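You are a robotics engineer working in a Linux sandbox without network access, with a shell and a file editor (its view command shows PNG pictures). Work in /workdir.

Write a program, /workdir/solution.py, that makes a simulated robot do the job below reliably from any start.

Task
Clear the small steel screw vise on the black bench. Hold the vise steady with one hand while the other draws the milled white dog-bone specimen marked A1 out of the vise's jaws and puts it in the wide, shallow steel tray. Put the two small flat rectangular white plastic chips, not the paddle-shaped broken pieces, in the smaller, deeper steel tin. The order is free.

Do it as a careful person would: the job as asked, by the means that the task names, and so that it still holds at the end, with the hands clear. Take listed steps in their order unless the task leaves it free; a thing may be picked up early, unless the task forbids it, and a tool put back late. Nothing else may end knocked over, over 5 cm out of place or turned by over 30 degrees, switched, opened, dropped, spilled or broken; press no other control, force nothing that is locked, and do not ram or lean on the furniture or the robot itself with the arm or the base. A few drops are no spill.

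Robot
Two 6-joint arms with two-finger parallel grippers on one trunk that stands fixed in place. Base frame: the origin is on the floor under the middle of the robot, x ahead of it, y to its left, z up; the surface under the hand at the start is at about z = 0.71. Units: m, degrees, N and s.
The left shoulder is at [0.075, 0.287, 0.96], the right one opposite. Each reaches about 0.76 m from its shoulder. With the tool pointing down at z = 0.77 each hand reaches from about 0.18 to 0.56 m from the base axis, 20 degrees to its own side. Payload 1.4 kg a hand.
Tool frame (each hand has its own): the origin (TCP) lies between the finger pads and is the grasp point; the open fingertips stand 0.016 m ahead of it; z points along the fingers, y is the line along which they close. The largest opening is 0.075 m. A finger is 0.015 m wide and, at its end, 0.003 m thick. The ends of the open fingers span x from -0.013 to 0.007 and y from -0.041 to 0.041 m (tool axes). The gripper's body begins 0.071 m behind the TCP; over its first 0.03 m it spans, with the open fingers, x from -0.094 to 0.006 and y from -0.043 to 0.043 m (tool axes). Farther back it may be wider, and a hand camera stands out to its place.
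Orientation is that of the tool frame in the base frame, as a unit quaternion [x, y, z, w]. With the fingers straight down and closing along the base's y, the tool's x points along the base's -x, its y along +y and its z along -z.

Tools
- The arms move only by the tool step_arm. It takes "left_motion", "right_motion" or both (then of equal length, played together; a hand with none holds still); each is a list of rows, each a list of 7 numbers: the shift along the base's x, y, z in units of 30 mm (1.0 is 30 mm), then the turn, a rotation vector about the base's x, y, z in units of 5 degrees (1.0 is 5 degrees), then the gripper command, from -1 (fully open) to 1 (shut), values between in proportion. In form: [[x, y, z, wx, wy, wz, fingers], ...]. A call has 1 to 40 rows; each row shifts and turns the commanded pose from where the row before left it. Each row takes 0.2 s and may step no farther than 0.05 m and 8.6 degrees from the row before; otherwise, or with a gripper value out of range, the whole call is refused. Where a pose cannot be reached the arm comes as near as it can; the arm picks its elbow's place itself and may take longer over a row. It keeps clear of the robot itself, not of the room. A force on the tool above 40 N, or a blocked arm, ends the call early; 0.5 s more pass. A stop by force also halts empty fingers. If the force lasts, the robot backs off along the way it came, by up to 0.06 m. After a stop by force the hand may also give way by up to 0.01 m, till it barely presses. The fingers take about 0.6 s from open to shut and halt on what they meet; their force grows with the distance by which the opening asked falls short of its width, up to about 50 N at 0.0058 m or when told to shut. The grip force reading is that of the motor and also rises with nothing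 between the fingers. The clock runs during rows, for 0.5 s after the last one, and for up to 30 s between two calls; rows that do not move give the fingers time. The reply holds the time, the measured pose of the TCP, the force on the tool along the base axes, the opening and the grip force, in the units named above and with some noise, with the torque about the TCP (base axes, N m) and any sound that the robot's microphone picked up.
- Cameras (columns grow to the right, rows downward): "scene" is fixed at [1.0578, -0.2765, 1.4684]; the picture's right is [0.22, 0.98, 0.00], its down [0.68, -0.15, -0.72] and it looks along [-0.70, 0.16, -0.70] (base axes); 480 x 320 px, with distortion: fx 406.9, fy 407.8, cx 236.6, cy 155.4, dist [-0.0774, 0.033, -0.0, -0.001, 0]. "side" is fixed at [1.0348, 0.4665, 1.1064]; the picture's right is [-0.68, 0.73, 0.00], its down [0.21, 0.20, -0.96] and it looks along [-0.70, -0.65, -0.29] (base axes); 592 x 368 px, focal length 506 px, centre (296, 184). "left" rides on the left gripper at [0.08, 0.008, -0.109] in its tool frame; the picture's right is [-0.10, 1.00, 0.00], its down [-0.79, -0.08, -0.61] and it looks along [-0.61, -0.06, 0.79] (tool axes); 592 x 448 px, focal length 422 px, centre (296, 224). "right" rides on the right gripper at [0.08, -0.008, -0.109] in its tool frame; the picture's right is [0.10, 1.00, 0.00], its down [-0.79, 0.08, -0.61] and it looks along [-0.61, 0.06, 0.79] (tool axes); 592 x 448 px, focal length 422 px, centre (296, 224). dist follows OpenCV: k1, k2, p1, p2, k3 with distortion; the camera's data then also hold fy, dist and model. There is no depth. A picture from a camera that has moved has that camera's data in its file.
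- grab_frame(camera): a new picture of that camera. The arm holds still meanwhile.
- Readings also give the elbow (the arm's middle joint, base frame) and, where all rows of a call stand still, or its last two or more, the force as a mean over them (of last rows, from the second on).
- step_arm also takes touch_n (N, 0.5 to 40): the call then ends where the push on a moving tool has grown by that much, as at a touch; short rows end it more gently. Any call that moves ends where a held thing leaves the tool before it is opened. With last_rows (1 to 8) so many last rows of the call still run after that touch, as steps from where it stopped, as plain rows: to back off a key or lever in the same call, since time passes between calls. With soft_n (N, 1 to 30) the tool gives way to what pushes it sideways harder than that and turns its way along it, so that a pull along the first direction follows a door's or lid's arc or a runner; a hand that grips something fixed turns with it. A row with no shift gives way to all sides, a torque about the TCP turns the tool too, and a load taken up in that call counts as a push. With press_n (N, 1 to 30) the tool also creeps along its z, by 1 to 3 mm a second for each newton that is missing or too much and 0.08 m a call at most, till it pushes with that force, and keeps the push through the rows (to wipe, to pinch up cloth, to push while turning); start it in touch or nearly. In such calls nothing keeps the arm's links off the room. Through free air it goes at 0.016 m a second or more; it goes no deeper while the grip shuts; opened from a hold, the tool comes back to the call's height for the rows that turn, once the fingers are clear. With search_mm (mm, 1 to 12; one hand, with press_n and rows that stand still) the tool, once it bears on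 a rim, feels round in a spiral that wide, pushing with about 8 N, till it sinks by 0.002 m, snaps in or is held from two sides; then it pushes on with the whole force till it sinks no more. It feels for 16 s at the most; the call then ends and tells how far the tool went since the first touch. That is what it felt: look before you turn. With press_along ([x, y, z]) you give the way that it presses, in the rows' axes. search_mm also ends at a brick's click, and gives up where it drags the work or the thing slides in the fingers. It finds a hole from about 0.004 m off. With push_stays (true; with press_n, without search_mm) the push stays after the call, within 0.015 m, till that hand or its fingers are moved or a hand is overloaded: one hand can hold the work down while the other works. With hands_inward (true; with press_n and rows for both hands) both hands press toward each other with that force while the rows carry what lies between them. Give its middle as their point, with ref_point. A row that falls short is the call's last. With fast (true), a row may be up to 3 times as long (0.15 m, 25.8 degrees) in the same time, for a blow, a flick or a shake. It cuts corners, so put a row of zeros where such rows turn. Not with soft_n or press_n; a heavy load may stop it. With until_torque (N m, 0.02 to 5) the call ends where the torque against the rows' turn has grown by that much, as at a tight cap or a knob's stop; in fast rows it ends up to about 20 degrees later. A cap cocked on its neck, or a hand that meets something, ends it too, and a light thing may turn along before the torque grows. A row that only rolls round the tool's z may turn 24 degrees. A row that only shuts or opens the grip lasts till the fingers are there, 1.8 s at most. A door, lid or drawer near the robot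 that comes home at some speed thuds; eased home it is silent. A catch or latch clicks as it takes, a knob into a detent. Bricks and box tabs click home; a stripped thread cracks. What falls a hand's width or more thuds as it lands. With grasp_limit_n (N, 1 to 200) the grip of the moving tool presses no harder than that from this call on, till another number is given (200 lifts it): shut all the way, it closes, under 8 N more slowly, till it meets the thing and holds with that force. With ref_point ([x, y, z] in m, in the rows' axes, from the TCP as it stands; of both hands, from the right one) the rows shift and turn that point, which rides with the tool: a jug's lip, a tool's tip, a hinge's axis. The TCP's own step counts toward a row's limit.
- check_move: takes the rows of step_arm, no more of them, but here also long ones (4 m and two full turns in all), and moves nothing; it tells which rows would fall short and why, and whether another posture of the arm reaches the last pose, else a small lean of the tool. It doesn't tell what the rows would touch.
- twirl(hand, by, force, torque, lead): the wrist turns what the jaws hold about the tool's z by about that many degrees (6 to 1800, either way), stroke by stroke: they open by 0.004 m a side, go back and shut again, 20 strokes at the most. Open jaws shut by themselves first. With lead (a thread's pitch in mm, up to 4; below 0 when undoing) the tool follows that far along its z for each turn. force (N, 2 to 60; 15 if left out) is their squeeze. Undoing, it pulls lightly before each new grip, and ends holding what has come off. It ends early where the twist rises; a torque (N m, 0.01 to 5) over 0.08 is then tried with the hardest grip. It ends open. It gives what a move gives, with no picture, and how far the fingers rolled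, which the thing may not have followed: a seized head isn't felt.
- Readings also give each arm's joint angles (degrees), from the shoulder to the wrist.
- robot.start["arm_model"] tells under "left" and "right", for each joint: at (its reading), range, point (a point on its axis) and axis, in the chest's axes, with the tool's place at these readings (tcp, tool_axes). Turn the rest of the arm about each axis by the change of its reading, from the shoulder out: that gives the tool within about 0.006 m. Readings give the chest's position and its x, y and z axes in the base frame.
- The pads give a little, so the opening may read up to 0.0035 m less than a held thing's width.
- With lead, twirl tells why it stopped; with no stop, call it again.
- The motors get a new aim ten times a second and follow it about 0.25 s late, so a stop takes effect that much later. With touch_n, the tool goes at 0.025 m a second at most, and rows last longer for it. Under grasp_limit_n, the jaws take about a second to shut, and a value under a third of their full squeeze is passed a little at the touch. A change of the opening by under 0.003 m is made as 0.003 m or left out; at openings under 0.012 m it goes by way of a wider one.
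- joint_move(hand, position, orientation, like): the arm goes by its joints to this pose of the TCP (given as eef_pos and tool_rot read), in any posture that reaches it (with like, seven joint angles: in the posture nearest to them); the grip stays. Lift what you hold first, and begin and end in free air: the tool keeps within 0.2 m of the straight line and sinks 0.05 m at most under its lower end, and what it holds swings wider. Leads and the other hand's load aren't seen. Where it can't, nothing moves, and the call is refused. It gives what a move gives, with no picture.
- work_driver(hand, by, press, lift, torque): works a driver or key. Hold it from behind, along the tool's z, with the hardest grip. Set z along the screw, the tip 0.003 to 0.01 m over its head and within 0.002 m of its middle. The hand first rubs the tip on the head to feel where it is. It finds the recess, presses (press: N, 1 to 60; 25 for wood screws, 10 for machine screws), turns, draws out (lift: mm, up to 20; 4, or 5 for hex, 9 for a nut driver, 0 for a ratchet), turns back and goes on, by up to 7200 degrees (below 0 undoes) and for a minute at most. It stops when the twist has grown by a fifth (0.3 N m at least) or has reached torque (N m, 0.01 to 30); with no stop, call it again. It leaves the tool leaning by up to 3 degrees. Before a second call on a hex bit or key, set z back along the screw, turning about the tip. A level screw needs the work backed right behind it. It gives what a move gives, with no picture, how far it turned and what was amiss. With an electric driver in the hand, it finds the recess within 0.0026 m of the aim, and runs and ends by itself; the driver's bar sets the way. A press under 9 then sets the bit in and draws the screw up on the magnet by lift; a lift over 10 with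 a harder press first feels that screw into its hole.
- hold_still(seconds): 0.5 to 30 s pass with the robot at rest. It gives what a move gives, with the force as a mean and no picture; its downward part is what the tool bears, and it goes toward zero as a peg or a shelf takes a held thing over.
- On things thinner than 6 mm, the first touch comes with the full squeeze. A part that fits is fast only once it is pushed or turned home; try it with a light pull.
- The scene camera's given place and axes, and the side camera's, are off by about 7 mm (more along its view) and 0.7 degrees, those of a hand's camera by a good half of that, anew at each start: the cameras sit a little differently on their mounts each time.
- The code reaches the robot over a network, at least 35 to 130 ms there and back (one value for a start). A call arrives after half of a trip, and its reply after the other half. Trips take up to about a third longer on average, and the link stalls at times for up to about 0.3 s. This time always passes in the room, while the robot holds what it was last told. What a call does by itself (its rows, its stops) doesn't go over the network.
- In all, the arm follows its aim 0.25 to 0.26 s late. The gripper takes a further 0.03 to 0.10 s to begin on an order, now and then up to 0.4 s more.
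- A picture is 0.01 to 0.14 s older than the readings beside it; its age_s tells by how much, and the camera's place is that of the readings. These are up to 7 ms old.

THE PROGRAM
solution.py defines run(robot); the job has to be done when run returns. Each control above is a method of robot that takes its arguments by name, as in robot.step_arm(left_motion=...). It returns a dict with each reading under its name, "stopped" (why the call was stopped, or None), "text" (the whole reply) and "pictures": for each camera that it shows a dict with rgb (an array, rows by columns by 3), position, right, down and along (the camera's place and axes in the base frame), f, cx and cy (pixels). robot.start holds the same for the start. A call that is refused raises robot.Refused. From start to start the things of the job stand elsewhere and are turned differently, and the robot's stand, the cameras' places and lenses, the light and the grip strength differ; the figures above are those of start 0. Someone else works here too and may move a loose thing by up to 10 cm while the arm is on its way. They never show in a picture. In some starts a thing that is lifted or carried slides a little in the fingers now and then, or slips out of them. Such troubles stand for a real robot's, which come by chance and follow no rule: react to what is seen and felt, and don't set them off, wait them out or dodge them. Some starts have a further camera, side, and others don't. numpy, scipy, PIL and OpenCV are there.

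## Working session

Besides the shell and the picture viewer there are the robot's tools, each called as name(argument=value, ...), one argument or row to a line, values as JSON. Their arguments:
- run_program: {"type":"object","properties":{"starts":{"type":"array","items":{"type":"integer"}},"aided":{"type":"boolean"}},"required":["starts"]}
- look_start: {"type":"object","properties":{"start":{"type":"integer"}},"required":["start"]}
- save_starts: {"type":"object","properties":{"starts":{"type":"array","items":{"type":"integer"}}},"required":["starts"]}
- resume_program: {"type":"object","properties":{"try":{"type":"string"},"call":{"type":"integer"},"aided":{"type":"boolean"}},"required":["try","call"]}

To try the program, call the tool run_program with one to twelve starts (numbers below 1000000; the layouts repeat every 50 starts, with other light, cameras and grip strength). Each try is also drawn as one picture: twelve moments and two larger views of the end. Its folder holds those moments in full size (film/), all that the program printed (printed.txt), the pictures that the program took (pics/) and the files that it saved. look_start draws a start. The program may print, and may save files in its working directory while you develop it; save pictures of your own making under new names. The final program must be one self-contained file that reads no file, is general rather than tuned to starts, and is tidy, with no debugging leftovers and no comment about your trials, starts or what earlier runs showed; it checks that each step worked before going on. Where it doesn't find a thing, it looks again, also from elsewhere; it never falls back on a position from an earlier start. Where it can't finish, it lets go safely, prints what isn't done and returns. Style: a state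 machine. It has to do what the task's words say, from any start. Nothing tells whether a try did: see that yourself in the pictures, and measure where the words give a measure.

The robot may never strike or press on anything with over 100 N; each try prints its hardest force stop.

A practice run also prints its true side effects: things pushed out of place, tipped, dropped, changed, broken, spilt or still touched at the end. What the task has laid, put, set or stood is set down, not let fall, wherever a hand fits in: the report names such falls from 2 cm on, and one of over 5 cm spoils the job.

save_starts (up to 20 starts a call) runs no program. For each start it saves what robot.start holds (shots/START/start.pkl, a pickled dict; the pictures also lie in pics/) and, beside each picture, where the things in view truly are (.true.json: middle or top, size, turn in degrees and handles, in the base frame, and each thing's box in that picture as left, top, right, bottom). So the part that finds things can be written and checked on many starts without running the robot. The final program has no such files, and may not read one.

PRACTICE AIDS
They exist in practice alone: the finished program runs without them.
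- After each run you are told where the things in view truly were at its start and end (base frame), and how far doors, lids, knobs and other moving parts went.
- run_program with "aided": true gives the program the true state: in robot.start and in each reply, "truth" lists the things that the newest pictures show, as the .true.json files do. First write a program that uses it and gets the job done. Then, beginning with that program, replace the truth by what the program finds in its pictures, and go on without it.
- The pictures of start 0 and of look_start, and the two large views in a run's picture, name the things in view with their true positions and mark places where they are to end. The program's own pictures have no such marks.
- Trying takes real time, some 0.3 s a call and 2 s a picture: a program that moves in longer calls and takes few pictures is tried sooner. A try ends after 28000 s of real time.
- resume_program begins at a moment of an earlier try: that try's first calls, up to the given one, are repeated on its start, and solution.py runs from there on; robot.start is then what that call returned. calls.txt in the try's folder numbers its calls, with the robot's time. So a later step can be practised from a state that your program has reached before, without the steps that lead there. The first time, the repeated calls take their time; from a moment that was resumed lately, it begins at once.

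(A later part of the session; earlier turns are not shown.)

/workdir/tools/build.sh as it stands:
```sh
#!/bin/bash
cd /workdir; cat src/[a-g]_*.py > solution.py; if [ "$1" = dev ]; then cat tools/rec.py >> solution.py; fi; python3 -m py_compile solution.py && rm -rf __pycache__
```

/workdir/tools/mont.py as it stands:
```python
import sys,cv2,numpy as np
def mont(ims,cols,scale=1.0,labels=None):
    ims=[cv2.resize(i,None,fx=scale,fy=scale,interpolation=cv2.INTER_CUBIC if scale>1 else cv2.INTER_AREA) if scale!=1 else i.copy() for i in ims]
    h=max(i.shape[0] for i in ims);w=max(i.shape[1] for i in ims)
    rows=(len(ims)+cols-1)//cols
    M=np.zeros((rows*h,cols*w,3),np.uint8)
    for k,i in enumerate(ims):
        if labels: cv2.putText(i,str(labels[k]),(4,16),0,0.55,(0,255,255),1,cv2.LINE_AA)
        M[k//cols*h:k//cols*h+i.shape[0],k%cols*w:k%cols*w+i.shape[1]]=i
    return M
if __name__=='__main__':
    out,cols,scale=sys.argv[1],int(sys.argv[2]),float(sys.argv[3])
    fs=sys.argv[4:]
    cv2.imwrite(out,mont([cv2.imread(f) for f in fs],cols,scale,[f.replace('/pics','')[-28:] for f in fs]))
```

```bash
cd /workdir && sed -n '/STATE hold_vise/,/SETBACK/p' runs/045_start74/dev.txt | head -60 | cut -c1-220; grep PIC runs/045_start74/dev.txt | head -20 | cut -c1-260; python3 tools/mont.py v/a.png 2 1 runs/045_start74/o22.jpg runs/045_start74/o23.jpg runs/045_start74/o24.jpg runs/045_start74/o25.jpg
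```

```text
STATE hold_vise specimen right #42
      #43 96s r n17 d[-297.  -244.7   17.8] -> (172 -519 220.6 y-90 l-0 t1) w75.1 g0 F[ 4. -5.  0.]  
   PLAN hold left  (617 4 46.3 y1 l-9 t55) s2.0/2.1/1.6 w9 o20 c14.3 sp70 2.5s
      #44 105s l n31 d[ 439.6 -519.   -64.8] -> (613 4 166.3 y1 l-9 t55) w20.5 g0 F[-4.  4. -0.]  
      #45 107s l n8 d[  4.1  -0.  -69.8] -> (622 0 101.5 y1 l-9 t56) w20.5 g0 F[ 0. -0.  2.]  
      #46 108s l n3 d[-4.4  4.3 -5.1] -> (617 4 92.6 y1 l-9 t55) w20.5 g0 F[ 4. -2.  0.]  
   PIC 21 #47 left -vise -specimen -tin -chip 1 -tray  0.5s
      #48 111s l n7 d[ 0.3 -0.2 67.2] -> (612 8 139.6 y1 l-8 t54) w20.5 g0 F[-1. -0. -3.]  
      #49 112s l n3 d[ 4.4 -4.5 20.3] -> (619 4 162.1 y1 l-9 t56) w20.5 g0 F[ 3. -2. -2.]  
      #50 116s l n16 d[-103.1    9.9   -0.1] -> (518 14 169.0 y-61 l18 t19) w75.1 g0 F[2. 0. 0.]  
      #51 117s l n3 d[ -1.9  -1.3 -13.5] -> (515 11 163.8 y-62 l18 t19) w75.1 g0 F[-1.  0.  1.]  
   PIC 22 #52 left vise[616 -47 361]i7e(9 6 1) specimen[729 -46 356]i7e(10 7 1) -tin -chip 1 -tray  0.3s
   PLAN hold left  (617 4 46.7 y1 l-8 t55) s1.4/1.5/1.5 w9 o20 c14.7 sp69 2.3s
      #53 124s l n16 d[100.9 -10.9  -4.1] -> (615 0 163.1 y-0 l-8 t55) w20.3 g0 F[1. 0. 1.]  
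      #54 126s l n8 d[  1.5   4.  -66.4] -> (618 3 98.7 y1 l-9 t55) w20.3 g0 F[ 0. -0.  2.]  
      #55 127s l n3 d[-1.3  0.9 -1.9] -> (618 5 95.7 y1 l-9 t55) w20.3 g0 F[-1.  1.  2.]  
      #56 128s l n2 d[ -1.   -1.1 -15. ] -> (617 5 80.1 y1 l-8 t55) w20.3 g0 F[1. 0. 2.]  
      #57 129s l n2 d[  0.2  -0.5 -13.4] -> (617 5 65.9 y1 l-8 t56) w20.3 g0 F[-2.  1.  2.]  
      #58 130s l n2 d[-0.2 -0.7 -7.7] -> (615 5 56.5 y1 l-8 t55) w20.3 g0 F[-3.  1.  2.]  
      #59 131s l n2 d[ 1.5 -1.2 -4. ] -> (617 4 53.4 y1 l-9 t56) w20.3 g0 F[-3.  0.  1.]  
      #60 132s l n2 d[-0.2 -0.1 -4. ] -> (616 5 46.6 y1 l-8 t55) w20.3 g0 F[-4.  2.  2.]  
      #61 134s l n3 d[0. 0. 0.] -> (614 7 44.1 y1 l-7 t55) w8.9 g17 F[-4.  4.  1.]  
STATE take specimen right #61
   PLAN grip right specimen (695 -47 18.8 y10 l15 t48) s2.2/2.4/1.9 w2 o27 c10.0 sp6 0.4s
      #62 141s r n28 d[480.4 438.2 -66.5] -> (646 -68 164.3 y10 l15 t47) w27.0 g0 F[-5. -2.  0.]  
      #63 144s r n11 d[ 49.4  21.3 -95.5] -> (701 -45 78.6 y10 l15 t49) w27.0 g0 F[ 1. -1.  2.]  
      #64 145s r n3 d[-6.5 -2.3 -9.7] -> (692 -48 59.9 y10 l15 t47) w27.0 g0 F[0. 0. 1.]  
   PIC 23 #65 right -vise -specimen -tin -chip 1 -tray  0.6s
      #66 147s r n3 d[ 0.1  0.1 20. ] -> (686 -50 56.4 y9 l14 t45) w27.0 g0 F[ 1. -0. -3.]  
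      #67 149s r n5 d[ 6.8  2.3 39.7] -> (695 -46 102.8 y10 l15 t48) w27.0 g0 F[-1. -0. -2.]  
      #68 151s r n9 d[-50.  -20.7  57.2] -> (647 -66 162.7 y10 l15 t48) w27.0 g0 F[-2. -0. -1.]  
      #69 155s r n16 d[-78.2 -90.8  68. ] -> (571 -154 230.1 y65 l-21 t18) w74.8 g0 F[ 5.  1. -0.]  
   PIC 24 #70 right -vise specimen[728 -46 357]i3e(9 7 2) -tin -chip 1 -tray  0.4s
   PLAN grip right specimen (694 -48 19.1 y10 l15 t47) s1.9/2.1/1.9 w2 o27 c9.7 sp6 0.4s
      #71 160s r n16 d[ 77.9  87.9 -72.5] -> (647 -69 175.3 y10 l14 t48) w27.3 g0 F[-1. -1.  1.]  
      #72 163s r n12 d[  47.8   21.1 -106. ] -> (697 -48 68.0 y10 l15 t48) w27.3 g0 F[-5. -3.  2.]  
      #73 164s r n3 d[-2.7 -0.3  1.1] -> (695 -48 66.6 y10 l15 t47) w27.3 g0 F[2. 0. 1.]  
      #74 165s r n2 d[ -0.5   0.2 -15. ] -> (694 -47 58.5 y10 l15 t47) w27.3 g0 F[-5. -2.  2.]  
      #75 166s r n2 d[ -0.1  -0.4 -15. ] -> (693 -49 38.2 y9 l15 t47) w27.3 g0 F[-11.  -4.   3.]  
      #76 167s r n2 d[ 1.   1.3 -7.7] -> (693 -48 29.8 y9 l15 t47) w27.3 g0 F[-5. -2.  2.]  
      #77 168s r n2 d[ 1.8  0.6 -4.3] -> (695 -46 25.9 y10 l15 t48) w27.3 g0 F[ 4.  2. -0.]  
      #78 169s r n2 d[-0.9 -1.5 -4. ] -> (696 -47 24.4 y10 l15 t48) w27.3 g0 F[-3. -1.  1.]  
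      #79 170s r n2 d[-1.9 -1.1 -3.9] -> (696 -47 22.4 y10 l15 t48) w27.3 g0 F[0. 0. 3.]  
      #80 171s r n2 d[-2.2 -0.6 -3.2] -> (696 -47 22.2 y10 l15 t48) w27.3 g0 F[4. 2. 2.]  
      #81 172s r n2 d[-1.7 -0.4 -3. ] -> (696 -46 22.1 y10 l15 t48) w27.3 g0 F[2. 1. 3.]  
      #82 173s r n2 d[-1.3 -1.4 -2.9] -> (696 -47 21.8 y10 l15 t48) w27.3 g0 F[0. 0. 2.]  
      #83 174s r n2 d[-2.  -0.4 -2.6] -> (696 -47 21.9 y10 l15 t48) w27.3 g0 F[4. 1. 2.]  
      #84 177s r n3 d[0. 0. 0.] -> (696 -49 18.2 y9 l15 t47) w0.0 g46 F[0. 1. 2.]  
SETBACK the right hand's fingers did not close on the specimen
STATE hold_vise specimen right #128
      #129 305s r n25 d[-325.5 -461.8   54.2] -> (170 -522 223.1 y-89 l-0 t0) w74.8 g0 F[ 2. -4.  1.]  
   PLAN hold left  (612 60 38.8 y-87 l4 t55) s1.6/1.7/1.5 w30 o49 c11.2 sp14 3.5s
      #130 315s l n32 d[ 398.5 -449.5  -72.4] -> (579 77 166.5 y-87 l4 t54) w48.9 g0 F[-2.  1.  1.]  
      #131 318s l n10 d[ 32.6 -17.7 -77.7] -> (613 61 89.0 y-87 l4 t55) w48.9 g0 F[-6.  2.  1.]  
      #132 319s l n3 d[-1.4 -1.  -0.2] -> (612 60 86.2 y-87 l4 t55) w48.9 g0 F[ 7. -1. -0.]  
   PIC 33 #133 left -tin -chip 1 -tray -chip 2 specimenL[728 -37 169]i5e(30 -20 88) vise[589 2 -0]i4e(9 7 1)  0.3s
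   PLAN hold left  (611 59 40.3 y-87 l4 t55) s1.2/1.4/1.2 w30 o50 c10.6 sp14 3.2s
      #134 324s l n3 d[-2.2 -3.5  5.4] -> (609 58 86.0 y-87 l3 t54) w48.9 g0 F[ 2.  0. -0.]  
      #135 325s l n2 d[  2.    0.9 -15. ] -> (614 57 78.8 y-87 l5 t55) w48.9 g0 F[4. 1. 1.]  
      #136 326s l n2 d[ -2.9   2.  -15. ] -> (610 59 63.3 y-88 l4 t54) w48.9 g0 F[-13.   3.   3.]  
   PIC 4 #9 left vise[610 -65 357]e(3 -12 -3)  0.8s
   PIC 5 #11 left vise[611 -64 357]i3e(4 -11 -3)  0.6s
   PIC 6 #14 left vise[610 -59 360]i5e(3 -6 -0)  0.7s
   PIC 7 #17 left vise[610 -59 359]i3e(3 -6 -1) specimen[721 -60 354]e(2 -7 -1)  1.3s
   PIC 9 #20 left -vise -specimen tin[623 319 122]e(5 -4 -2) chip 1[549 158 63]e(0 -2 -1)  0.7s
   PIC 10 #22 left -vise -specimen tin[624 319 122]i2e(6 -4 -2) chip 1[549 158 63]i3e(-0 -2 -1)  0.7s
   PIC 11 #24 left -vise -specimen tin[624 319 123]i2e(6 -4 -1) -chip 1  0.5s
   PIC 12 #26 left -vise -specimen tin[623 319 123]i2e(5 -4 -1) chip 1[552 157 63]i1e(3 -3 -1)  0.8s
   PIC 13 #29 right vise[613 -51 360]i6e(6 2 0) specimen[726 -51 356]i7e(7 2 1) tin[623 325 124]i27e(5 2 -0) chip 1[554 162 64]i17e(5 2 0)  0.3s
   PIC 14 #31 right vise[613 -50 360]i1e(6 3 0) specimen[727 -49 357]i2e(8 4 1) tin[623 325 124]i3e(5 2 -0) -chip 1  0.2s
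   PIC 15 #33 right vise[614 -50 360]i1e(7 3 0) specimen[727 -49 356]i2e(8 4 1) -tin -chip 1  0.3s
   PIC 17 #36 right -vise -specimen -tin -chip 1 tray[527 -394 128]e(9 0 0)  1.2s
   PIC 18 #38 right -vise -specimen -tin -chip 1 tray[529 -393 128]i2e(11 1 0)  1.8s
   PIC 19 #40 right -vise specimen[730 -47 357]i2e(11 6 1) tin[622 327 124]i4e(4 4 0) chip 1[556 166 64]i2e(7 6 0) tray[530 -392 129]i2e(12 2 1)  0.8s
   PIC 20 #42 right -vise -specimen -tin -chip 1 tray[530 -392 129]i2e(12 2 1)  1.3s
   PIC 21 #47 left -vise -specimen -tin -chip 1 -tray  0.5s
   PIC 22 #52 left vise[616 -47 361]i7e(9 6 1) specimen[729 -46 356]i7e(10 7 1) -tin -chip 1 -tray  0.3s
   PIC 23 #65 right -vise -specimen -tin -chip 1 -tray  0.6s
   PIC 24 #70 right -vise specimen[728 -46 357]i3e(9 7 2) -tin -chip 1 -tray  0.4s
   PIC 25 #96 right vise[615 -48 360]i1e(10 7 1) tin[621 329 124]i4e(3 6 0) chip 1[555 166 65]i2e(6 6 1) -tray chip 2[505 48 37]e(8 6 1)  0.7s
```

View /workdir/v/a.png

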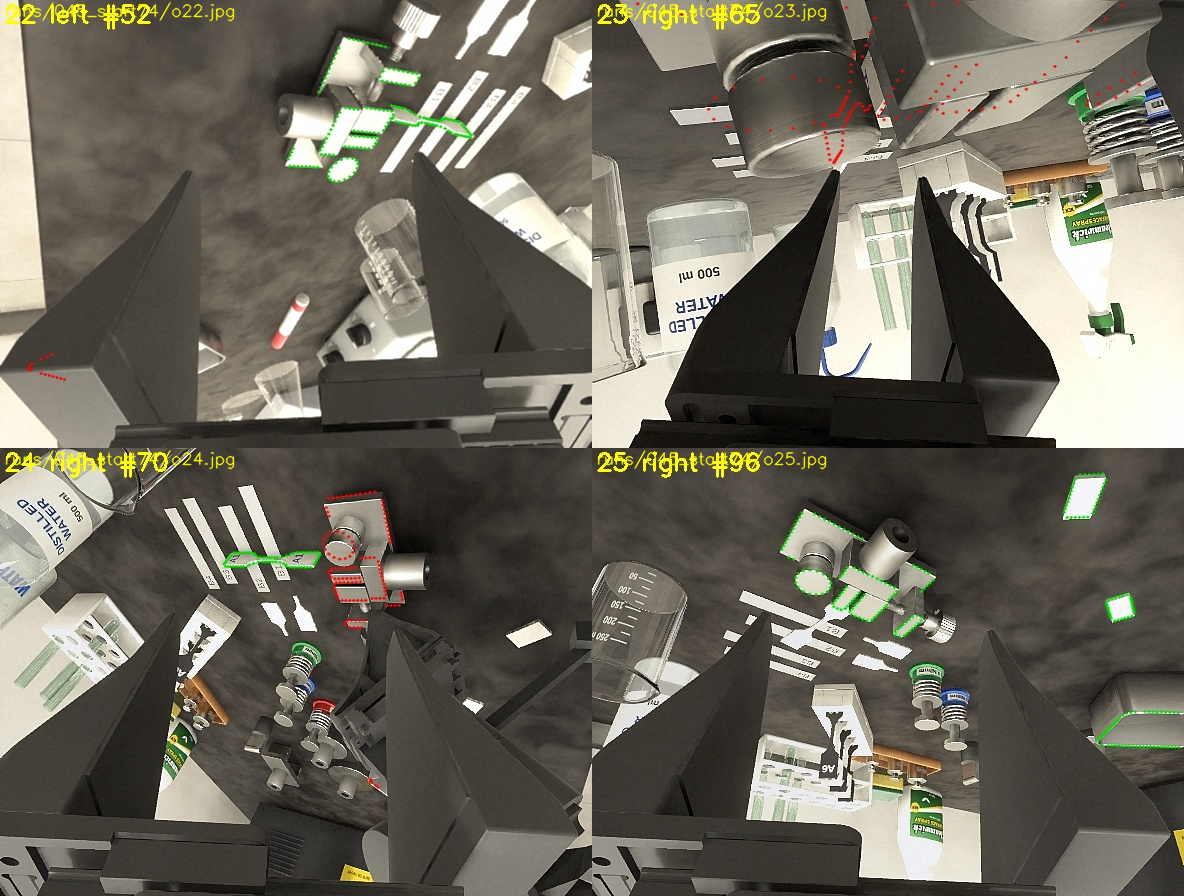

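```bash
cd /workdir && cp -r src /tmp/src_045 && tools/build.sh && wc solution.py && awk 'length>112' solution.py | wc -l && grep -n -i -E "truth|pickle|open\(|imwrite|debug|TODO|start [0-9]|run [0-9]|trial" solution.py; python3 -m pyflakes solution.py 2>&1 | head
```

```text
 1823 10617 89738 solution.py
0
python3.13: No module named pyflakes
```

run_program(
  starts=[40,41,42,43,44,45,46,47,48,49],
)

```text
start 40: the program ran to its end; ended at 360 s after 187 calls; force stops 0; side effects: none; picture: runs/046_start40/film.png
truly, at the start (base frame, m): lower grip middle [0.557, -0.053, 0.732], turned -90.0 degrees; dog-bone specimen middle [0.644, -0.051, 0.721], turned -94.0 degrees; steel sample tray middle [0.486, -0.222, 0.727], turned 167.0 degrees; plastic offcut middle [0.435, 0.051, 0.712], turned -143.0 degrees; scrap tin middle [0.565, 0.308, 0.735], turned 158.0 degrees; plastic offcut middle [0.59, 0.078, 0.712], turned 50.0 degrees; lower grip clamp screw middle [0.579, 0.027, 0.74], turned to 480.0 degrees (shut 0.0, open 1320.0); lower grip jaw middle [0.58, -0.038, 0.739], slid to 0.002 (shut 0.0, open 0.006); green buffer plunger middle [0.68, 0.087, 0.764], slid to -0.0 (shut 0.0, open 0.019); red buffer plunger middle [0.688, 0.2, 0.764], slid to -0.0 (shut 0.0, open 0.019); spring buffer middle [0.68, 0.087, 0.73], turned -68.0 degrees
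truly, at the end (base frame, m): lower grip middle [0.557, -0.053, 0.732], turned -89.0 degrees; dog-bone specimen middle [0.465, -0.226, 0.724], turned -79.0 degrees; steel sample tray middle [0.486, -0.222, 0.727], turned 167.0 degrees; plastic offcut middle [0.569, 0.301, 0.716], turned -109.0 degrees; scrap tin middle [0.565, 0.308, 0.735], turned 158.0 degrees; plastic offcut middle [0.556, 0.322, 0.718], turned 159.0 degrees; small spanner middle [0.491, 0.751, 0.714], turned -86.0 degrees
truly, parts that move: lower grip clamp screw turns from 0 (shut) to 1320 (open) degrees: 480 at the start, 480 to 480 on the way, 480 at the end; lower grip jaw slides from 0 (shut) to 6 (open) mm: 2 at the start, 2 to 2 on the way, 2 at the end; green buffer plunger slides from 0 (shut) to 19 (open) mm: -0 at the start, -0 to -0 on the way, -0 at the end; red buffer plunger slides from 0 (shut) to 19 (open) mm: -0 at the start, -0 to -0 on the way, -0 at the end; small spanner jaw slides from 0 (shut) to 12 (open) mm: -0 at the start, -0 to -0 on the way, -0 at the end; small spanner thumb screw turns from 0 (shut) to 1440 (open) degrees: 0 at the start, 0 to 0 on the way, 0 at the end; first strip end turns from 0 (shut) to 90 (open) degrees: 0 at the start, 0 to 0 on the way, 0 at the end; second strip end turns from 0 (shut) to 90 (open) degrees: 0 at the start, 0 to 0 on the way, 0 at the end

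start 41: the program ran to its end; ended at 466 s after 247 calls; force stops 0; side effects: none; picture: runs/046_start41/film.png
truly, at the start (base frame, m): lower grip middle [0.607, -0.053, 0.732], turned -90.0 degrees; dog-bone specimen middle [0.694, -0.051, 0.721], turned -94.0 degrees; steel sample tray middle [0.556, -0.322, 0.727], turned -91.0 degrees; plastic offcut middle [0.465, 0.064, 0.712], turned -16.0 degrees; scrap tin middle [0.479, 0.234, 0.735], turned 55.0 degrees; plastic offcut middle [0.531, 0.078, 0.712], turned -135.0 degrees; lower grip clamp screw middle [0.629, 0.027, 0.74], turned to 480.0 degrees (shut 0.0, open 1320.0); lower grip jaw middle [0.63, -0.038, 0.739], slid to 0.002 (shut 0.0, open 0.006); red buffer plunger middle [0.738, 0.2, 0.764], slid to -0.0 (shut 0.0, open 0.019); green buffer plunger middle [0.73, 0.087, 0.764], slid to -0.0 (shut 0.0, open 0.019); spring buffer middle [0.738, 0.2, 0.73], turned -104.0 degrees
truly, at the end (base frame, m): lower grip middle [0.6, -0.052, 0.732], turned -96.0 degrees; dog-bone specimen middle [0.54, -0.316, 0.724], turned -138.0 degrees; steel sample tray middle [0.556, -0.322, 0.727], turned -91.0 degrees; plastic offcut middle [0.474, 0.234, 0.716], turned -36.0 degrees; scrap tin middle [0.479, 0.234, 0.735], turned 55.0 degrees; plastic offcut middle [0.49, 0.252, 0.716], turned -54.0 degrees
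truly, parts that move: lower grip clamp screw turns from 0 (shut) to 1320 (open) degrees: 480 at the start, 480 to 485.9 on the way, 485.9 at the end; lower grip jaw slides from 0 (shut) to 6 (open) mm: 2 at the start, 2 to 2 on the way, 2 at the end; red buffer plunger slides from 0 (shut) to 19 (open) mm: -0 at the start, -0 to -0 on the way, -0 at the end; green buffer plunger slides from 0 (shut) to 19 (open) mm: -0 at the start, -0 to -0 on the way, -0 at the end; first strip end turns from 0 (shut) to 90 (open) degrees: 0 at the start, 0 to 0 on the way, 0 at the end; second strip end turns from 0 (shut) to 90 (open) degrees: 0 at the start, 0 to 0 on the way, 0 at the end; blue buffer plunger slides from 0 (shut) to 19 (open) mm: -0 at the start, -0 to -0 on the way, -0 at the end; stirrer plate heat dial turns from 270 (shut) to 0 (open) degrees: 270 at the start, 270 to 270 on the way, 270 at the end
Setback: the right hand's fingers did not close on the specimen.

start 42: the program ran to its end; ended at 327 s after 182 calls; force stops 0; side effects: none; picture: runs/046_start42/film.png
truly, at the start (base frame, m): lower grip middle [0.557, -0.003, 0.732], turned -90.0 degrees; dog-bone specimen middle [0.644, -0.001, 0.721], turned -94.0 degrees; steel sample tray middle [0.468, -0.305, 0.727], turned -87.0 degrees; plastic offcut middle [0.472, 0.169, 0.712], turned 135.0 degrees; scrap tin middle [0.542, 0.348, 0.735], turned -55.0 degrees; plastic offcut middle [0.59, 0.114, 0.712], turned 17.0 degrees; lower grip clamp screw middle [0.579, 0.077, 0.74], turned to 480.0 degrees (shut 0.0, open 1320.0); lower grip jaw middle [0.58, 0.012, 0.739], slid to 0.002 (shut 0.0, open 0.006)
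truly, at the end (base frame, m): lower grip middle [0.557, -0.003, 0.732], turned -89.0 degrees; dog-bone specimen middle [0.448, -0.299, 0.724], turned -131.0 degrees; steel sample tray middle [0.468, -0.305, 0.727], turned -87.0 degrees; plastic offcut middle [0.541, 0.342, 0.716], turned -146.0 degrees; scrap tin middle [0.542, 0.348, 0.735], turned -55.0 degrees; plastic offcut middle [0.547, 0.329, 0.719], turned -37.0 degrees; specimen half middle [0.486, -0.332, 0.724], turned -131.0 degrees
truly, parts that move: lower grip clamp screw turns from 0 (shut) to 1320 (open) degrees: 480 at the start, 479.9 to 480 on the way, 479.9 at the end; lower grip jaw slides from 0 (shut) to 6 (open) mm: 2 at the start, 2 to 2 on the way, 2 at the end; small spanner jaw slides from 0 (shut) to 12 (open) mm: -0 at the start, -0 to -0 on the way, -0 at the end; green buffer plunger slides from 0 (shut) to 19 (open) mm: -0 at the start, -0 to -0 on the way, -0 at the end; first strip end turns from 0 (shut) to 90 (open) degrees: 0 at the start, 0 to 0 on the way, 0 at the end; second strip end turns from 0 (shut) to 90 (open) degrees: 0 at the start, 0 to 0 on the way, 0 at the end; blue buffer plunger slides from 0 (shut) to 19 (open) mm: -0 at the start, -0 to -0 on the way, -0 at the end; red buffer plunger slides from 0 (shut) to 19 (open) mm: -0 at the start, -0 to -0 on the way, -0 at the end

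start 43: the program ran to its end; ended at 332 s after 183 calls; force stops 0; side effects: none; picture: runs/046_start43/film.png
truly, at the start (base frame, m): lower grip middle [0.557, -0.003, 0.732], turned -90.0 degrees; dog-bone specimen middle [0.644, -0.001, 0.721], turned -94.0 degrees; steel sample tray middle [0.511, -0.36, 0.727], turned -65.0 degrees; plastic offcut middle [0.535, 0.119, 0.712], turned 51.0 degrees; scrap tin middle [0.507, 0.248, 0.735], turned 77.0 degrees; plastic offcut middle [0.443, 0.1, 0.712], turned -12.0 degrees; lower grip clamp screw middle [0.579, 0.077, 0.74], turned to 480.0 degrees (shut 0.0, open 1320.0); lower grip jaw middle [0.58, 0.012, 0.739], slid to 0.002 (shut 0.0, open 0.006); green buffer plunger middle [0.68, 0.137, 0.764], slid to -0.0 (shut 0.0, open 0.019); red buffer plunger middle [0.688, 0.25, 0.764], slid to -0.0 (shut 0.0, open 0.019); spring buffer middle [0.68, 0.137, 0.73], turned -68.0 degrees; blue buffer plunger middle [0.708, 0.197, 0.764], slid to -0.0 (shut 0.0, open 0.019); spring buffer middle [0.688, 0.25, 0.73], turned -104.0 degrees; spent specimen piece middle [0.665, 0.075, 0.711], turned 180.0 degrees; spring buffer middle [0.708, 0.197, 0.73], turned -81.0 degrees; spent specimen piece middle [0.7, 0.085, 0.711], turned 5.0 degrees
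truly, at the end (base frame, m): lower grip middle [0.557, -0.002, 0.732], turned -90.0 degrees; dog-bone specimen middle [0.486, -0.35, 0.724], turned -108.0 degrees; steel sample tray middle [0.511, -0.36, 0.727], turned -65.0 degrees; plastic offcut middle [0.513, 0.269, 0.716], turned -15.0 degrees; scrap tin middle [0.507, 0.248, 0.735], turned 77.0 degrees; plastic offcut middle [0.505, 0.242, 0.716], turned -6.0 degrees; specimen half middle [0.534, -0.366, 0.724], turned -108.0 degrees
truly, parts that move: lower grip clamp screw turns from 0 (shut) to 1320 (open) degrees: 480 at the start, 480 to 480 on the way, 480 at the end; lower grip jaw slides from 0 (shut) to 6 (open) mm: 2 at the start, 2 to 2 on the way, 2 at the end; green buffer plunger slides from 0 (shut) to 19 (open) mm: -0 at the start, -0 to -0 on the way, -0 at the end; red buffer plunger slides from 0 (shut) to 19 (open) mm: -0 at the start, -0 to -0 on the way, -0 at the end; blue buffer plunger slides from 0 (shut) to 19 (open) mm: -0 at the start, -0 to -0 on the way, -0 at the end; small spanner jaw slides from 0 (shut) to 12 (open) mm: -0 at the start, -0 to -0 on the way, -0 at the end; first strip end turns from 0 (shut) to 90 (open) degrees: 0 at the start, 0 to 0 on the way, 0 at the end; second strip end turns from 0 (shut) to 90 (open) degrees: 0 at the start, 0 to 0 on the way, 0 at the end

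start 44: the program ran to its end; ended at 328 s after 182 calls; force stops 0; side effects: none; picture: runs/046_start44/film.png
truly, at the start (base frame, m): lower grip middle [0.507, 0.047, 0.732], turned -90.0 degrees; dog-bone specimen middle [0.594, 0.049, 0.721], turned -94.0 degrees; steel sample tray middle [0.458, -0.283, 0.727], turned 46.0 degrees; plastic offcut middle [0.399, 0.182, 0.712], turned -105.0 degrees; scrap tin middle [0.493, 0.381, 0.735], turned -54.0 degrees; plastic offcut middle [0.492, 0.187, 0.712], turned 48.0 degrees; lower grip clamp screw middle [0.529, 0.127, 0.74], turned to 480.0 degrees (shut 0.0, open 1320.0); lower grip jaw middle [0.53, 0.062, 0.739], slid to 0.002 (shut 0.0, open 0.006); green buffer plunger middle [0.63, 0.187, 0.764], slid to -0.0 (shut 0.0, open 0.019); red buffer plunger middle [0.638, 0.3, 0.764], slid to -0.0 (shut 0.0, open 0.019); spring buffer middle [0.63, 0.187, 0.73], turned -68.0 degrees; blue buffer plunger middle [0.658, 0.247, 0.764], slid to -0.0 (shut 0.0, open 0.019); spent specimen piece middle [0.615, 0.125, 0.711], turned 180.0 degrees; spring buffer middle [0.638, 0.3, 0.73], turned -104.0 degrees; spring buffer middle [0.658, 0.247, 0.73], turned -81.0 degrees; spent specimen piece middle [0.65, 0.135, 0.711], turned 5.0 degrees
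truly, at the end (base frame, m): lower grip middle [0.507, 0.047, 0.732], turned -90.0 degrees; dog-bone specimen middle [0.434, -0.281, 0.724], turned -88.0 degrees; steel sample tray middle [0.458, -0.283, 0.727], turned 46.0 degrees; plastic offcut middle [0.479, 0.4, 0.716], turned 26.0 degrees; scrap tin middle [0.493, 0.381, 0.735], turned -54.0 degrees; plastic offcut middle [0.493, 0.38, 0.716], turned 26.0 degrees; specimen half middle [0.484, -0.28, 0.724], turned -88.0 degrees
truly, parts that move: lower grip clamp screw turns from 0 (shut) to 1320 (open) degrees: 480 at the start, 480 to 480.1 on the way, 480.1 at the end; lower grip jaw slides from 0 (shut) to 6 (open) mm: 2 at the start, 2 to 2 on the way, 2 at the end; green buffer plunger slides from 0 (shut) to 19 (open) mm: -0 at the start, -0 to -0 on the way, -0 at the end; red buffer plunger slides from 0 (shut) to 19 (open) mm: -0 at the start, -0 to -0 on the way, -0 at the end; blue buffer plunger slides from 0 (shut) to 19 (open) mm: -0 at the start, -0 to -0 on the way, -0 at the end; first strip end turns from 0 (shut) to 90 (open) degrees: 0 at the start, 0 to 0 on the way, 0 at the end; second strip end turns from 0 (shut) to 90 (open) degrees: 0 at the start, 0 to 0 on the way, 0 at the end; small spanner jaw slides from 0 (shut) to 12 (open) mm: -0 at the start, -0 to -0 on the way, -0 at the end

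start 45: the program ran to its end; ended at 371 s after 221 calls; force stops 0; side effects: none; picture: runs/046_start45/film.png
truly, at the start (base frame, m): lower grip middle [0.607, -0.053, 0.732], turned -90.0 degrees; dog-bone specimen middle [0.694, -0.051, 0.721], turned -94.0 degrees; steel sample tray middle [0.573, -0.26, 0.727], turned -151.0 degrees; plastic offcut middle [0.632, 0.054, 0.712], turned -113.0 degrees; scrap tin middle [0.512, 0.207, 0.735], turned -129.0 degrees; plastic offcut middle [0.671, 0.097, 0.712], turned 115.0 degrees; lower grip jaw middle [0.63, -0.038, 0.739], slid to 0.002 (shut 0.0, open 0.006); lower grip clamp screw middle [0.629, 0.027, 0.74], turned to 480.0 degrees (shut 0.0, open 1320.0); first strip end middle [0.72, -0.096, 0.711], turned to 0.0 degrees (shut 0.0, open 90.0); medium lab beaker middle [0.76, -0.19, 0.757], turned -80.0 degrees
truly, at the end (base frame, m): lower grip middle [0.606, -0.053, 0.732], turned -91.0 degrees; dog-bone specimen middle [0.55, -0.258, 0.724], turned -86.0 degrees; steel sample tray middle [0.573, -0.26, 0.727], turned -151.0 degrees; plastic offcut middle [0.493, 0.203, 0.718], turned -133.0 degrees; scrap tin middle [0.512, 0.207, 0.735], turned -129.0 degrees; plastic offcut middle [0.517, 0.205, 0.716], turned 52.0 degrees
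truly, parts that move: lower grip jaw slides from 0 (shut) to 6 (open) mm: 2 at the start, 2 to 2 on the way, 2 at the end; lower grip clamp screw turns from 0 (shut) to 1320 (open) degrees: 480 at the start, 479.5 to 484 on the way, 484 at the end; first strip end turns from 0 (shut) to 90 (open) degrees: 0 at the start, 0 to 0 on the way, 0 at the end; green buffer plunger slides from 0 (shut) to 19 (open) mm: -0 at the start, -0 to -0 on the way, -0 at the end; second strip end turns from 0 (shut) to 90 (open) degrees: 0 at the start, 0 to 0 on the way, 0 at the end; blue buffer plunger slides from 0 (shut) to 19 (open) mm: -0 at the start, -0 to -0 on the way, -0 at the end; red buffer plunger slides from 0 (shut) to 19 (open) mm: -0 at the start, -0 to -0 on the way, -0 at the end; third bench drawer slides from 0 (shut) to 370 (open) mm: 0 at the start, 0 to 0 on the way, 0 at the end

start 46: the program ran to its end; ended at 494 s after 256 calls; force stops 0; side effects: none; picture: runs/046_start46/film.png
truly, at the start (base frame, m): lower grip middle [0.557, -0.053, 0.732], turned -90.0 degrees; dog-bone specimen middle [0.644, -0.051, 0.721], turned -94.0 degrees; steel sample tray middle [0.536, -0.409, 0.727], turned -108.0 degrees; plastic offcut middle [0.393, 0.02, 0.712], turned -130.0 degrees; scrap tin middle [0.459, 0.288, 0.735], turned 117.0 degrees; plastic offcut middle [0.436, 0.077, 0.712], turned 143.0 degrees; lower grip jaw middle [0.58, -0.038, 0.739], slid to 0.002 (shut 0.0, open 0.006); lower grip clamp screw middle [0.579, 0.027, 0.74], turned to 480.0 degrees (shut 0.0, open 1320.0); red buffer plunger middle [0.688, 0.2, 0.764], slid to -0.0 (shut 0.0, open 0.019); green buffer plunger middle [0.68, 0.087, 0.764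], slid to -0.0 (shut 0.0, open 0.019); spring buffer middle [0.688, 0.2, 0.73], turned -104.0 degrees; blue buffer plunger middle [0.708, 0.147, 0.764], slid to -0.0 (shut 0.0, open 0.019); spring buffer middle [0.68, 0.087, 0.73], turned -68.0 degrees; first strip end middle [0.67, -0.096, 0.711], turned to 0.0 degrees (shut 0.0, open 90.0); medium lab beaker middle [0.71, -0.19, 0.757], turned -80.0 degrees; spring buffer middle [0.708, 0.147, 0.73], turned -81.0 degrees
truly, at the end (base frame, m): lower grip middle [0.555, -0.055, 0.732], turned -89.0 degrees; dog-bone specimen middle [0.534, -0.427, 0.724], turned 11.0 degrees; steel sample tray middle [0.536, -0.409, 0.727], turned -108.0 degrees; plastic offcut middle [0.471, 0.271, 0.716], turned 38.0 degrees; scrap tin middle [0.459, 0.288, 0.735], turned 117.0 degrees; plastic offcut middle [0.459, 0.292, 0.716], turned -163.0 degrees; specimen half middle [0.524, -0.378, 0.724], turned 11.0 degrees
truly, parts that move: lower grip jaw slides from 0 (shut) to 6 (open) mm: 2 at the start, 2 to 2 on the way, 2 at the end; lower grip clamp screw turns from 0 (shut) to 1320 (open) degrees: 480 at the start, 479.9 to 480 on the way, 479.9 at the end; red buffer plunger slides from 0 (shut) to 19 (open) mm: -0 at the start, -0 to -0 on the way, -0 at the end; green buffer plunger slides from 0 (shut) to 19 (open) mm: -0 at the start, -0 to -0 on the way, -0 at the end; blue buffer plunger slides from 0 (shut) to 19 (open) mm: -0 at the start, -0 to -0 on the way, -0 at the end; first strip end turns from 0 (shut) to 90 (open) degrees: 0 at the start, 0 to 0 on the way, 0 at the end; second strip end turns from 0 (shut) to 90 (open) degrees: 0 at the start, 0 to 0 on the way, 0 at the end; small spanner jaw slides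 from 0 (shut) to 12 (open) mm: -0 at the start, -0 to -0 on the way, -0 at the end
Setback: the left hand has no way to the vise.

start 47: the program ran to its end; ended at 381 s after 205 calls; force stops 0; side effects: none; picture: runs/046_start47/film.png
truly, at the start (base frame, m): lower grip middle [0.607, -0.053, 0.732], turned -90.0 degrees; dog-bone specimen middle [0.694, -0.051, 0.721], turned -94.0 degrees; steel sample tray middle [0.499, -0.375, 0.727], turned 72.0 degrees; plastic offcut middle [0.478, 0.012, 0.712], turned 103.0 degrees; scrap tin middle [0.492, 0.144, 0.735], turned -116.0 degrees; plastic offcut middle [0.54, 0.029, 0.712], turned 139.0 degrees; lower grip jaw middle [0.63, -0.038, 0.739], slid to 0.002 (shut 0.0, open 0.006); lower grip clamp screw middle [0.629, 0.027, 0.74], turned to 480.0 degrees (shut 0.0, open 1320.0); first strip end middle [0.72, -0.096, 0.711], turned to 0.0 degrees (shut 0.0, open 90.0); medium lab beaker middle [0.76, -0.19, 0.757], turned -80.0 degrees
truly, at the end (base frame, m): lower grip middle [0.603, -0.055, 0.732], turned -92.0 degrees; dog-bone specimen middle [0.486, -0.374, 0.724], turned -63.0 degrees; steel sample tray middle [0.499, -0.375, 0.727], turned 72.0 degrees; plastic offcut middle [0.488, 0.138, 0.716], turned 158.0 degrees; scrap tin middle [0.492, 0.144, 0.735], turned -116.0 degrees; plastic offcut middle [0.5, 0.164, 0.716], turned 159.0 degrees; specimen half middle [0.53, -0.351, 0.724], turned -63.0 degrees
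truly, parts that move: lower grip jaw slides from 0 (shut) to 6 (open) mm: 2 at the start, 2 to 2 on the way, 2 at the end; lower grip clamp screw turns from 0 (shut) to 1320 (open) degrees: 480 at the start, 480 to 482.9 on the way, 482.9 at the end; first strip end turns from 0 (shut) to 90 (open) degrees: 0 at the start, 0 to 0 on the way, 0 at the end; green buffer plunger slides from 0 (shut) to 19 (open) mm: -0 at the start, -0 to -0 on the way, -0 at the end; second strip end turns from 0 (shut) to 90 (open) degrees: 0 at the start, 0 to 0 on the way, 0 at the end; blue buffer plunger slides from 0 (shut) to 19 (open) mm: -0 at the start, -0 to -0 on the way, -0 at the end; stirrer plate heat dial turns from 270 (shut) to 0 (open) degrees: 270 at the start, 270 to 270 on the way, 270 at the end; fourth bench drawer slides from 0 (shut) to 370 (open) mm: 0 at the start, 0 to 0 on the way, 0 at the end

start 48: the program ran to its end; ended at 343 s after 192 calls; force stops 0; side effects: none; picture: runs/046_start48/film.png
truly, at the start (base frame, m): lower grip middle [0.557, -0.003, 0.732], turned -90.0 degrees; dog-bone specimen middle [0.644, -0.001, 0.721], turned -94.0 degrees; steel sample tray middle [0.49, -0.311, 0.727], turned 17.0 degrees; plastic offcut middle [0.532, 0.138, 0.712], turned 119.0 degrees; scrap tin middle [0.572, 0.262, 0.735], turned 35.0 degrees; plastic offcut middle [0.637, 0.058, 0.712], turned -164.0 degrees; lower grip clamp screw middle [0.579, 0.077, 0.74], turned to 480.0 degrees (shut 0.0, open 1320.0); lower grip jaw middle [0.58, 0.012, 0.739], slid to 0.002 (shut 0.0, open 0.006); green buffer plunger middle [0.68, 0.137, 0.764], slid to -0.0 (shut 0.0, open 0.019); red buffer plunger middle [0.688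, 0.25, 0.764], slid to -0.0 (shut 0.0, open 0.019); spring buffer middle [0.68, 0.137, 0.73], turned -68.0 degrees; blue buffer plunger middle [0.708, 0.197, 0.764], slid to -0.0 (shut 0.0, open 0.019); spring buffer middle [0.688, 0.25, 0.73], turned -104.0 degrees; spent specimen piece middle [0.665, 0.075, 0.711], turned 180.0 degrees; spring buffer middle [0.708, 0.197, 0.73], turned -81.0 degrees; spent specimen piece middle [0.7, 0.085, 0.711], turned 5.0 degrees
truly, at the end (base frame, m): lower grip middle [0.556, -0.003, 0.732], turned -91.0 degrees; dog-bone specimen middle [0.468, -0.308, 0.724], turned -91.0 degrees; steel sample tray middle [0.49, -0.311, 0.727], turned 17.0 degrees; plastic offcut middle [0.576, 0.264, 0.716], turned 134.0 degrees; scrap tin middle [0.572, 0.262, 0.735], turned 35.0 degrees; plastic offcut middle [0.553, 0.252, 0.716], turned 124.0 degrees; specimen half middle [0.518, -0.31, 0.724], turned -91.0 degrees
truly, parts that move: lower grip clamp screw turns from 0 (shut) to 1320 (open) degrees: 480 at the start, 479.9 to 480.4 on the way, 480.4 at the end; lower grip jaw slides from 0 (shut) to 6 (open) mm: 2 at the start, 2 to 2 on the way, 2 at the end; green buffer plunger slides from 0 (shut) to 19 (open) mm: -0 at the start, -0 to -0 on the way, -0 at the end; red buffer plunger slides from 0 (shut) to 19 (open) mm: -0 at the start, -0 to -0 on the way, -0 at the end; blue buffer plunger slides from 0 (shut) to 19 (open) mm: -0 at the start, -0 to -0 on the way, -0 at the end; small spanner jaw slides from 0 (shut) to 12 (open) mm: -0 at the start, -0 to -0 on the way, -0 at the end; small spanner thumb screw turns from 0 (shut) to 1440 (open) degrees: 0 at the start, 0 to 0 on the way, 0 at the end; first strip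 end turns from 0 (shut) to 90 (open) degrees: 0 at the start, 0 to 0 on the way, 0 at the end

start 49: the program ran to its end; ended at 364 s after 203 calls; force stops 0; side effects: none; picture: runs/046_start49/film.png
truly, at the start (base frame, m): lower grip middle [0.607, -0.003, 0.732], turned -90.0 degrees; dog-bone specimen middle [0.694, -0.001, 0.721], turned -94.0 degrees; steel sample tray middle [0.53, -0.191, 0.727], turned -154.0 degrees; plastic offcut middle [0.547, 0.199, 0.712], turned 106.0 degrees; scrap tin middle [0.547, 0.353, 0.735], turned -80.0 degrees; plastic offcut middle [0.506, 0.099, 0.712], turned 155.0 degrees; lower grip clamp screw middle [0.629, 0.077, 0.74], turned to 480.0 degrees (shut 0.0, open 1320.0); lower grip jaw middle [0.63, 0.012, 0.739], slid to 0.002 (shut 0.0, open 0.006)
truly, at the end (base frame, m): lower grip middle [0.606, -0.005, 0.732], turned -90.0 degrees; dog-bone specimen middle [0.51, -0.194, 0.724], turned -77.0 degrees; steel sample tray middle [0.53, -0.191, 0.727], turned -154.0 degrees; plastic offcut middle [0.543, 0.373, 0.716], turned -179.0 degrees; scrap tin middle [0.547, 0.353, 0.735], turned -80.0 degrees; plastic offcut middle [0.55, 0.341, 0.716], turned -168.0 degrees
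truly, parts that move: lower grip clamp screw turns from 0 (shut) to 1320 (open) degrees: 480 at the start, 480 to 480.1 on the way, 480.1 at the end; lower grip jaw slides from 0 (shut) to 6 (open) mm: 2 at the start, 2 to 2 on the way, 2 at the end; green buffer plunger slides from 0 (shut) to 19 (open) mm: -0 at the start, -0 to -0 on the way, -0 at the end; first strip end turns from 0 (shut) to 90 (open) degrees: 0 at the start, 0 to 0 on the way, 0 at the end; second strip end turns from 0 (shut) to 90 (open) degrees: 0 at the start, 0 to 0 on the way, 0 at the end; blue buffer plunger slides from 0 (shut) to 19 (open) mm: -0 at the start, -0 to -0 on the way, -0 at the end; stirrer plate heat dial turns from 270 (shut) to 0 (open) degrees: 270 at the start, 270 to 270 on the way, 270 at the end; stirrer plate stir dial turns from 0 (shut) to 180 (open) degrees: 0 at the start, 0 to 0 on the way, 0 at the end
```

```bash
cd /workdir && cat src/[a-g]_*.py | cmp - solution.py && echo "solution.py = clean build"
python3 - <<'EOF'
import numpy as np
# end states as reported: tray(x,y,yaw), specimen half (x,y,yaw), tin(x,y,yaw), chips (x,y,yaw)
E={40:((.486,-.222,167),(.465,-.226,-79),(.565,.308,158),[(.569,.301,-109),(.556,.322,159)]),
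41:((.556,-.322,-91),(.54,-.316,-138),(.479,.234,55),[(.474,.234,-36),(.49,.252,-54)]),
42:((.468,-.305,-87),(.448,-.299,-131),(.542,.348,-55),[(.541,.342,-146),(.547,.329,-37)]),
43:((.511,-.36,-65),(.486,-.35,-108),(.507,.248,77),[(.513,.269,-15),(.505,.242,-6)]),
44:((.458,-.283,46),(.434,-.281,-88),(.493,.381,-54),[(.479,.4,26),(.493,.38,26)]),
45:((.573,-.26,-151),(.55,-.258,-86),(.512,.207,-129),[(.493,.203,-133),(.517,.205,52)]),
46:((.536,-.409,-108),(.534,-.427,11),(.459,.288,117),[(.471,.271,38),(.459,.292,-163)]),
47:((.499,-.375,72),(.486,-.374,-63),(.492,.144,-116),[(.488,.138,158),(.5,.164,159)]),
48:((.49,-.311,17),(.468,-.308,-91),(.572,.262,35),[(.576,.264,134),(.553,.252,124)]),
49:((.53,-.191,-154),(.51,-.194,-77),(.547,.353,-80),[(.543,.373,-179),(.55,.341,-168)])}
def R(a):a=np.radians(a);return np.array([[np.cos(a),-np.sin(a)],[np.sin(a),np.cos(a)]])
def margin(box,half,pts):return 1e3*(half-np.abs((pts-box[:2])@R(box[2]))).min()
for s,(tray,sp,tin,chips) in E.items():
    P=np.array([(x,y) for x in(-.025,.075) for y in(-.01,.01)])@R(sp[2]+90).T+sp[:2]
    C=[np.array([(x,y) for x in(-.015,.015) for y in(-.009,.009)])@R(c[2]).T+c[:2] for c in chips]
    print(s,'mm inside the rim: specimen %.0f, chips'%margin(np.array(tray),np.array([.1,.0645]),P),[round(margin(np.array(tin),np.array([.06,.045]),c)) for c in C])
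EOF
for s in 40 41 42 43 44 45 46 47 48 49; do echo "== $s: $(cat runs/046_start$s/printed.txt)"; done; ls runs/046_start41 runs/046_start41/film; ls runs/046_start41/pics | head -80 | tr '\n' ' '
```

```text
solution.py = clean build
40 mm inside the rim: specimen 33, chips [25, 26]
41 mm inside the rim: specimen 22, chips [26, 26]
42 mm inside the rim: specimen 20, chips [26, 25]
43 mm inside the rim: specimen 21, chips [29, 28]
44 mm inside the rim: specimen 21, chips [25, 28]
45 mm inside the rim: specimen 32, chips [23, 31]
46 mm inside the rim: specimen 23, chips [26, 27]
47 mm inside the rim: specimen 17, chips [28, 28]
48 mm inside the rim: specimen 38, chips [28, 27]
49 mm inside the rim: specimen 43, chips [28, 29]
== 40: 
== 41: Setback: the right hand's fingers did not close on the specimen.
== 42: 
== 43: 
== 44: 
== 45: 
== 46: Setback: the left hand has no way to the vise.
== 47: 
== 48: 
== 49: 
runs/046_start41:
calls.txt
film
film.png
pics
printed.txt
solution.py

runs/046_start41/film:
00_0s.png
01_15s.png
02_39s.png
03_62s.png
04_91s.png
05_129s.png
06_162s.png
07_203s.png
08_261s.png
09_308s.png
10_382s.png
11_466s.png
000_left.json 000_left.png 000_right.json 000_right.png 000_scene.json 000_scene.png 000_side.json 000_side.png 002_left.json 002_left.png 005_right.json 005_right.png 006_scene.json 006_scene.png 007_scene.json 007_scene.png 011_left.json 011_left.png 013_left.json 013_left.png 017_left.json 017_left.png 021_left.json 021_left.png 022_scene.json 022_scene.png 026_right.json 026_right.png 029_right.json 029_right.png 031_right.json 031_right.png 034_right.json 034_right.png 035_side.json 035_side.png 039_left.json 039_left.png 042_left.json 042_left.png 044_left.json 044_left.png 047_left.json 047_left.png 052_right.json 052_right.png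 054_right.json 054_right.png 057_right.json 057_right.png 059_right.json 059_right.png 062_right.json 062_right.png 064_right.json 064_right.png 071_left.json 071_left.png 086_right.json 086_right.png 114_right.json 114_right.png 116_right.json 116_right.png 119_right.json 119_right.png 121_right.json 121_right.png 123_right.json 123_right.png 126_right.json 126_right.png 132_left.json 132_left.png 146_right.json 146_right.png 169_right.json 169_right.png 186_right.json 186_right.png 
```

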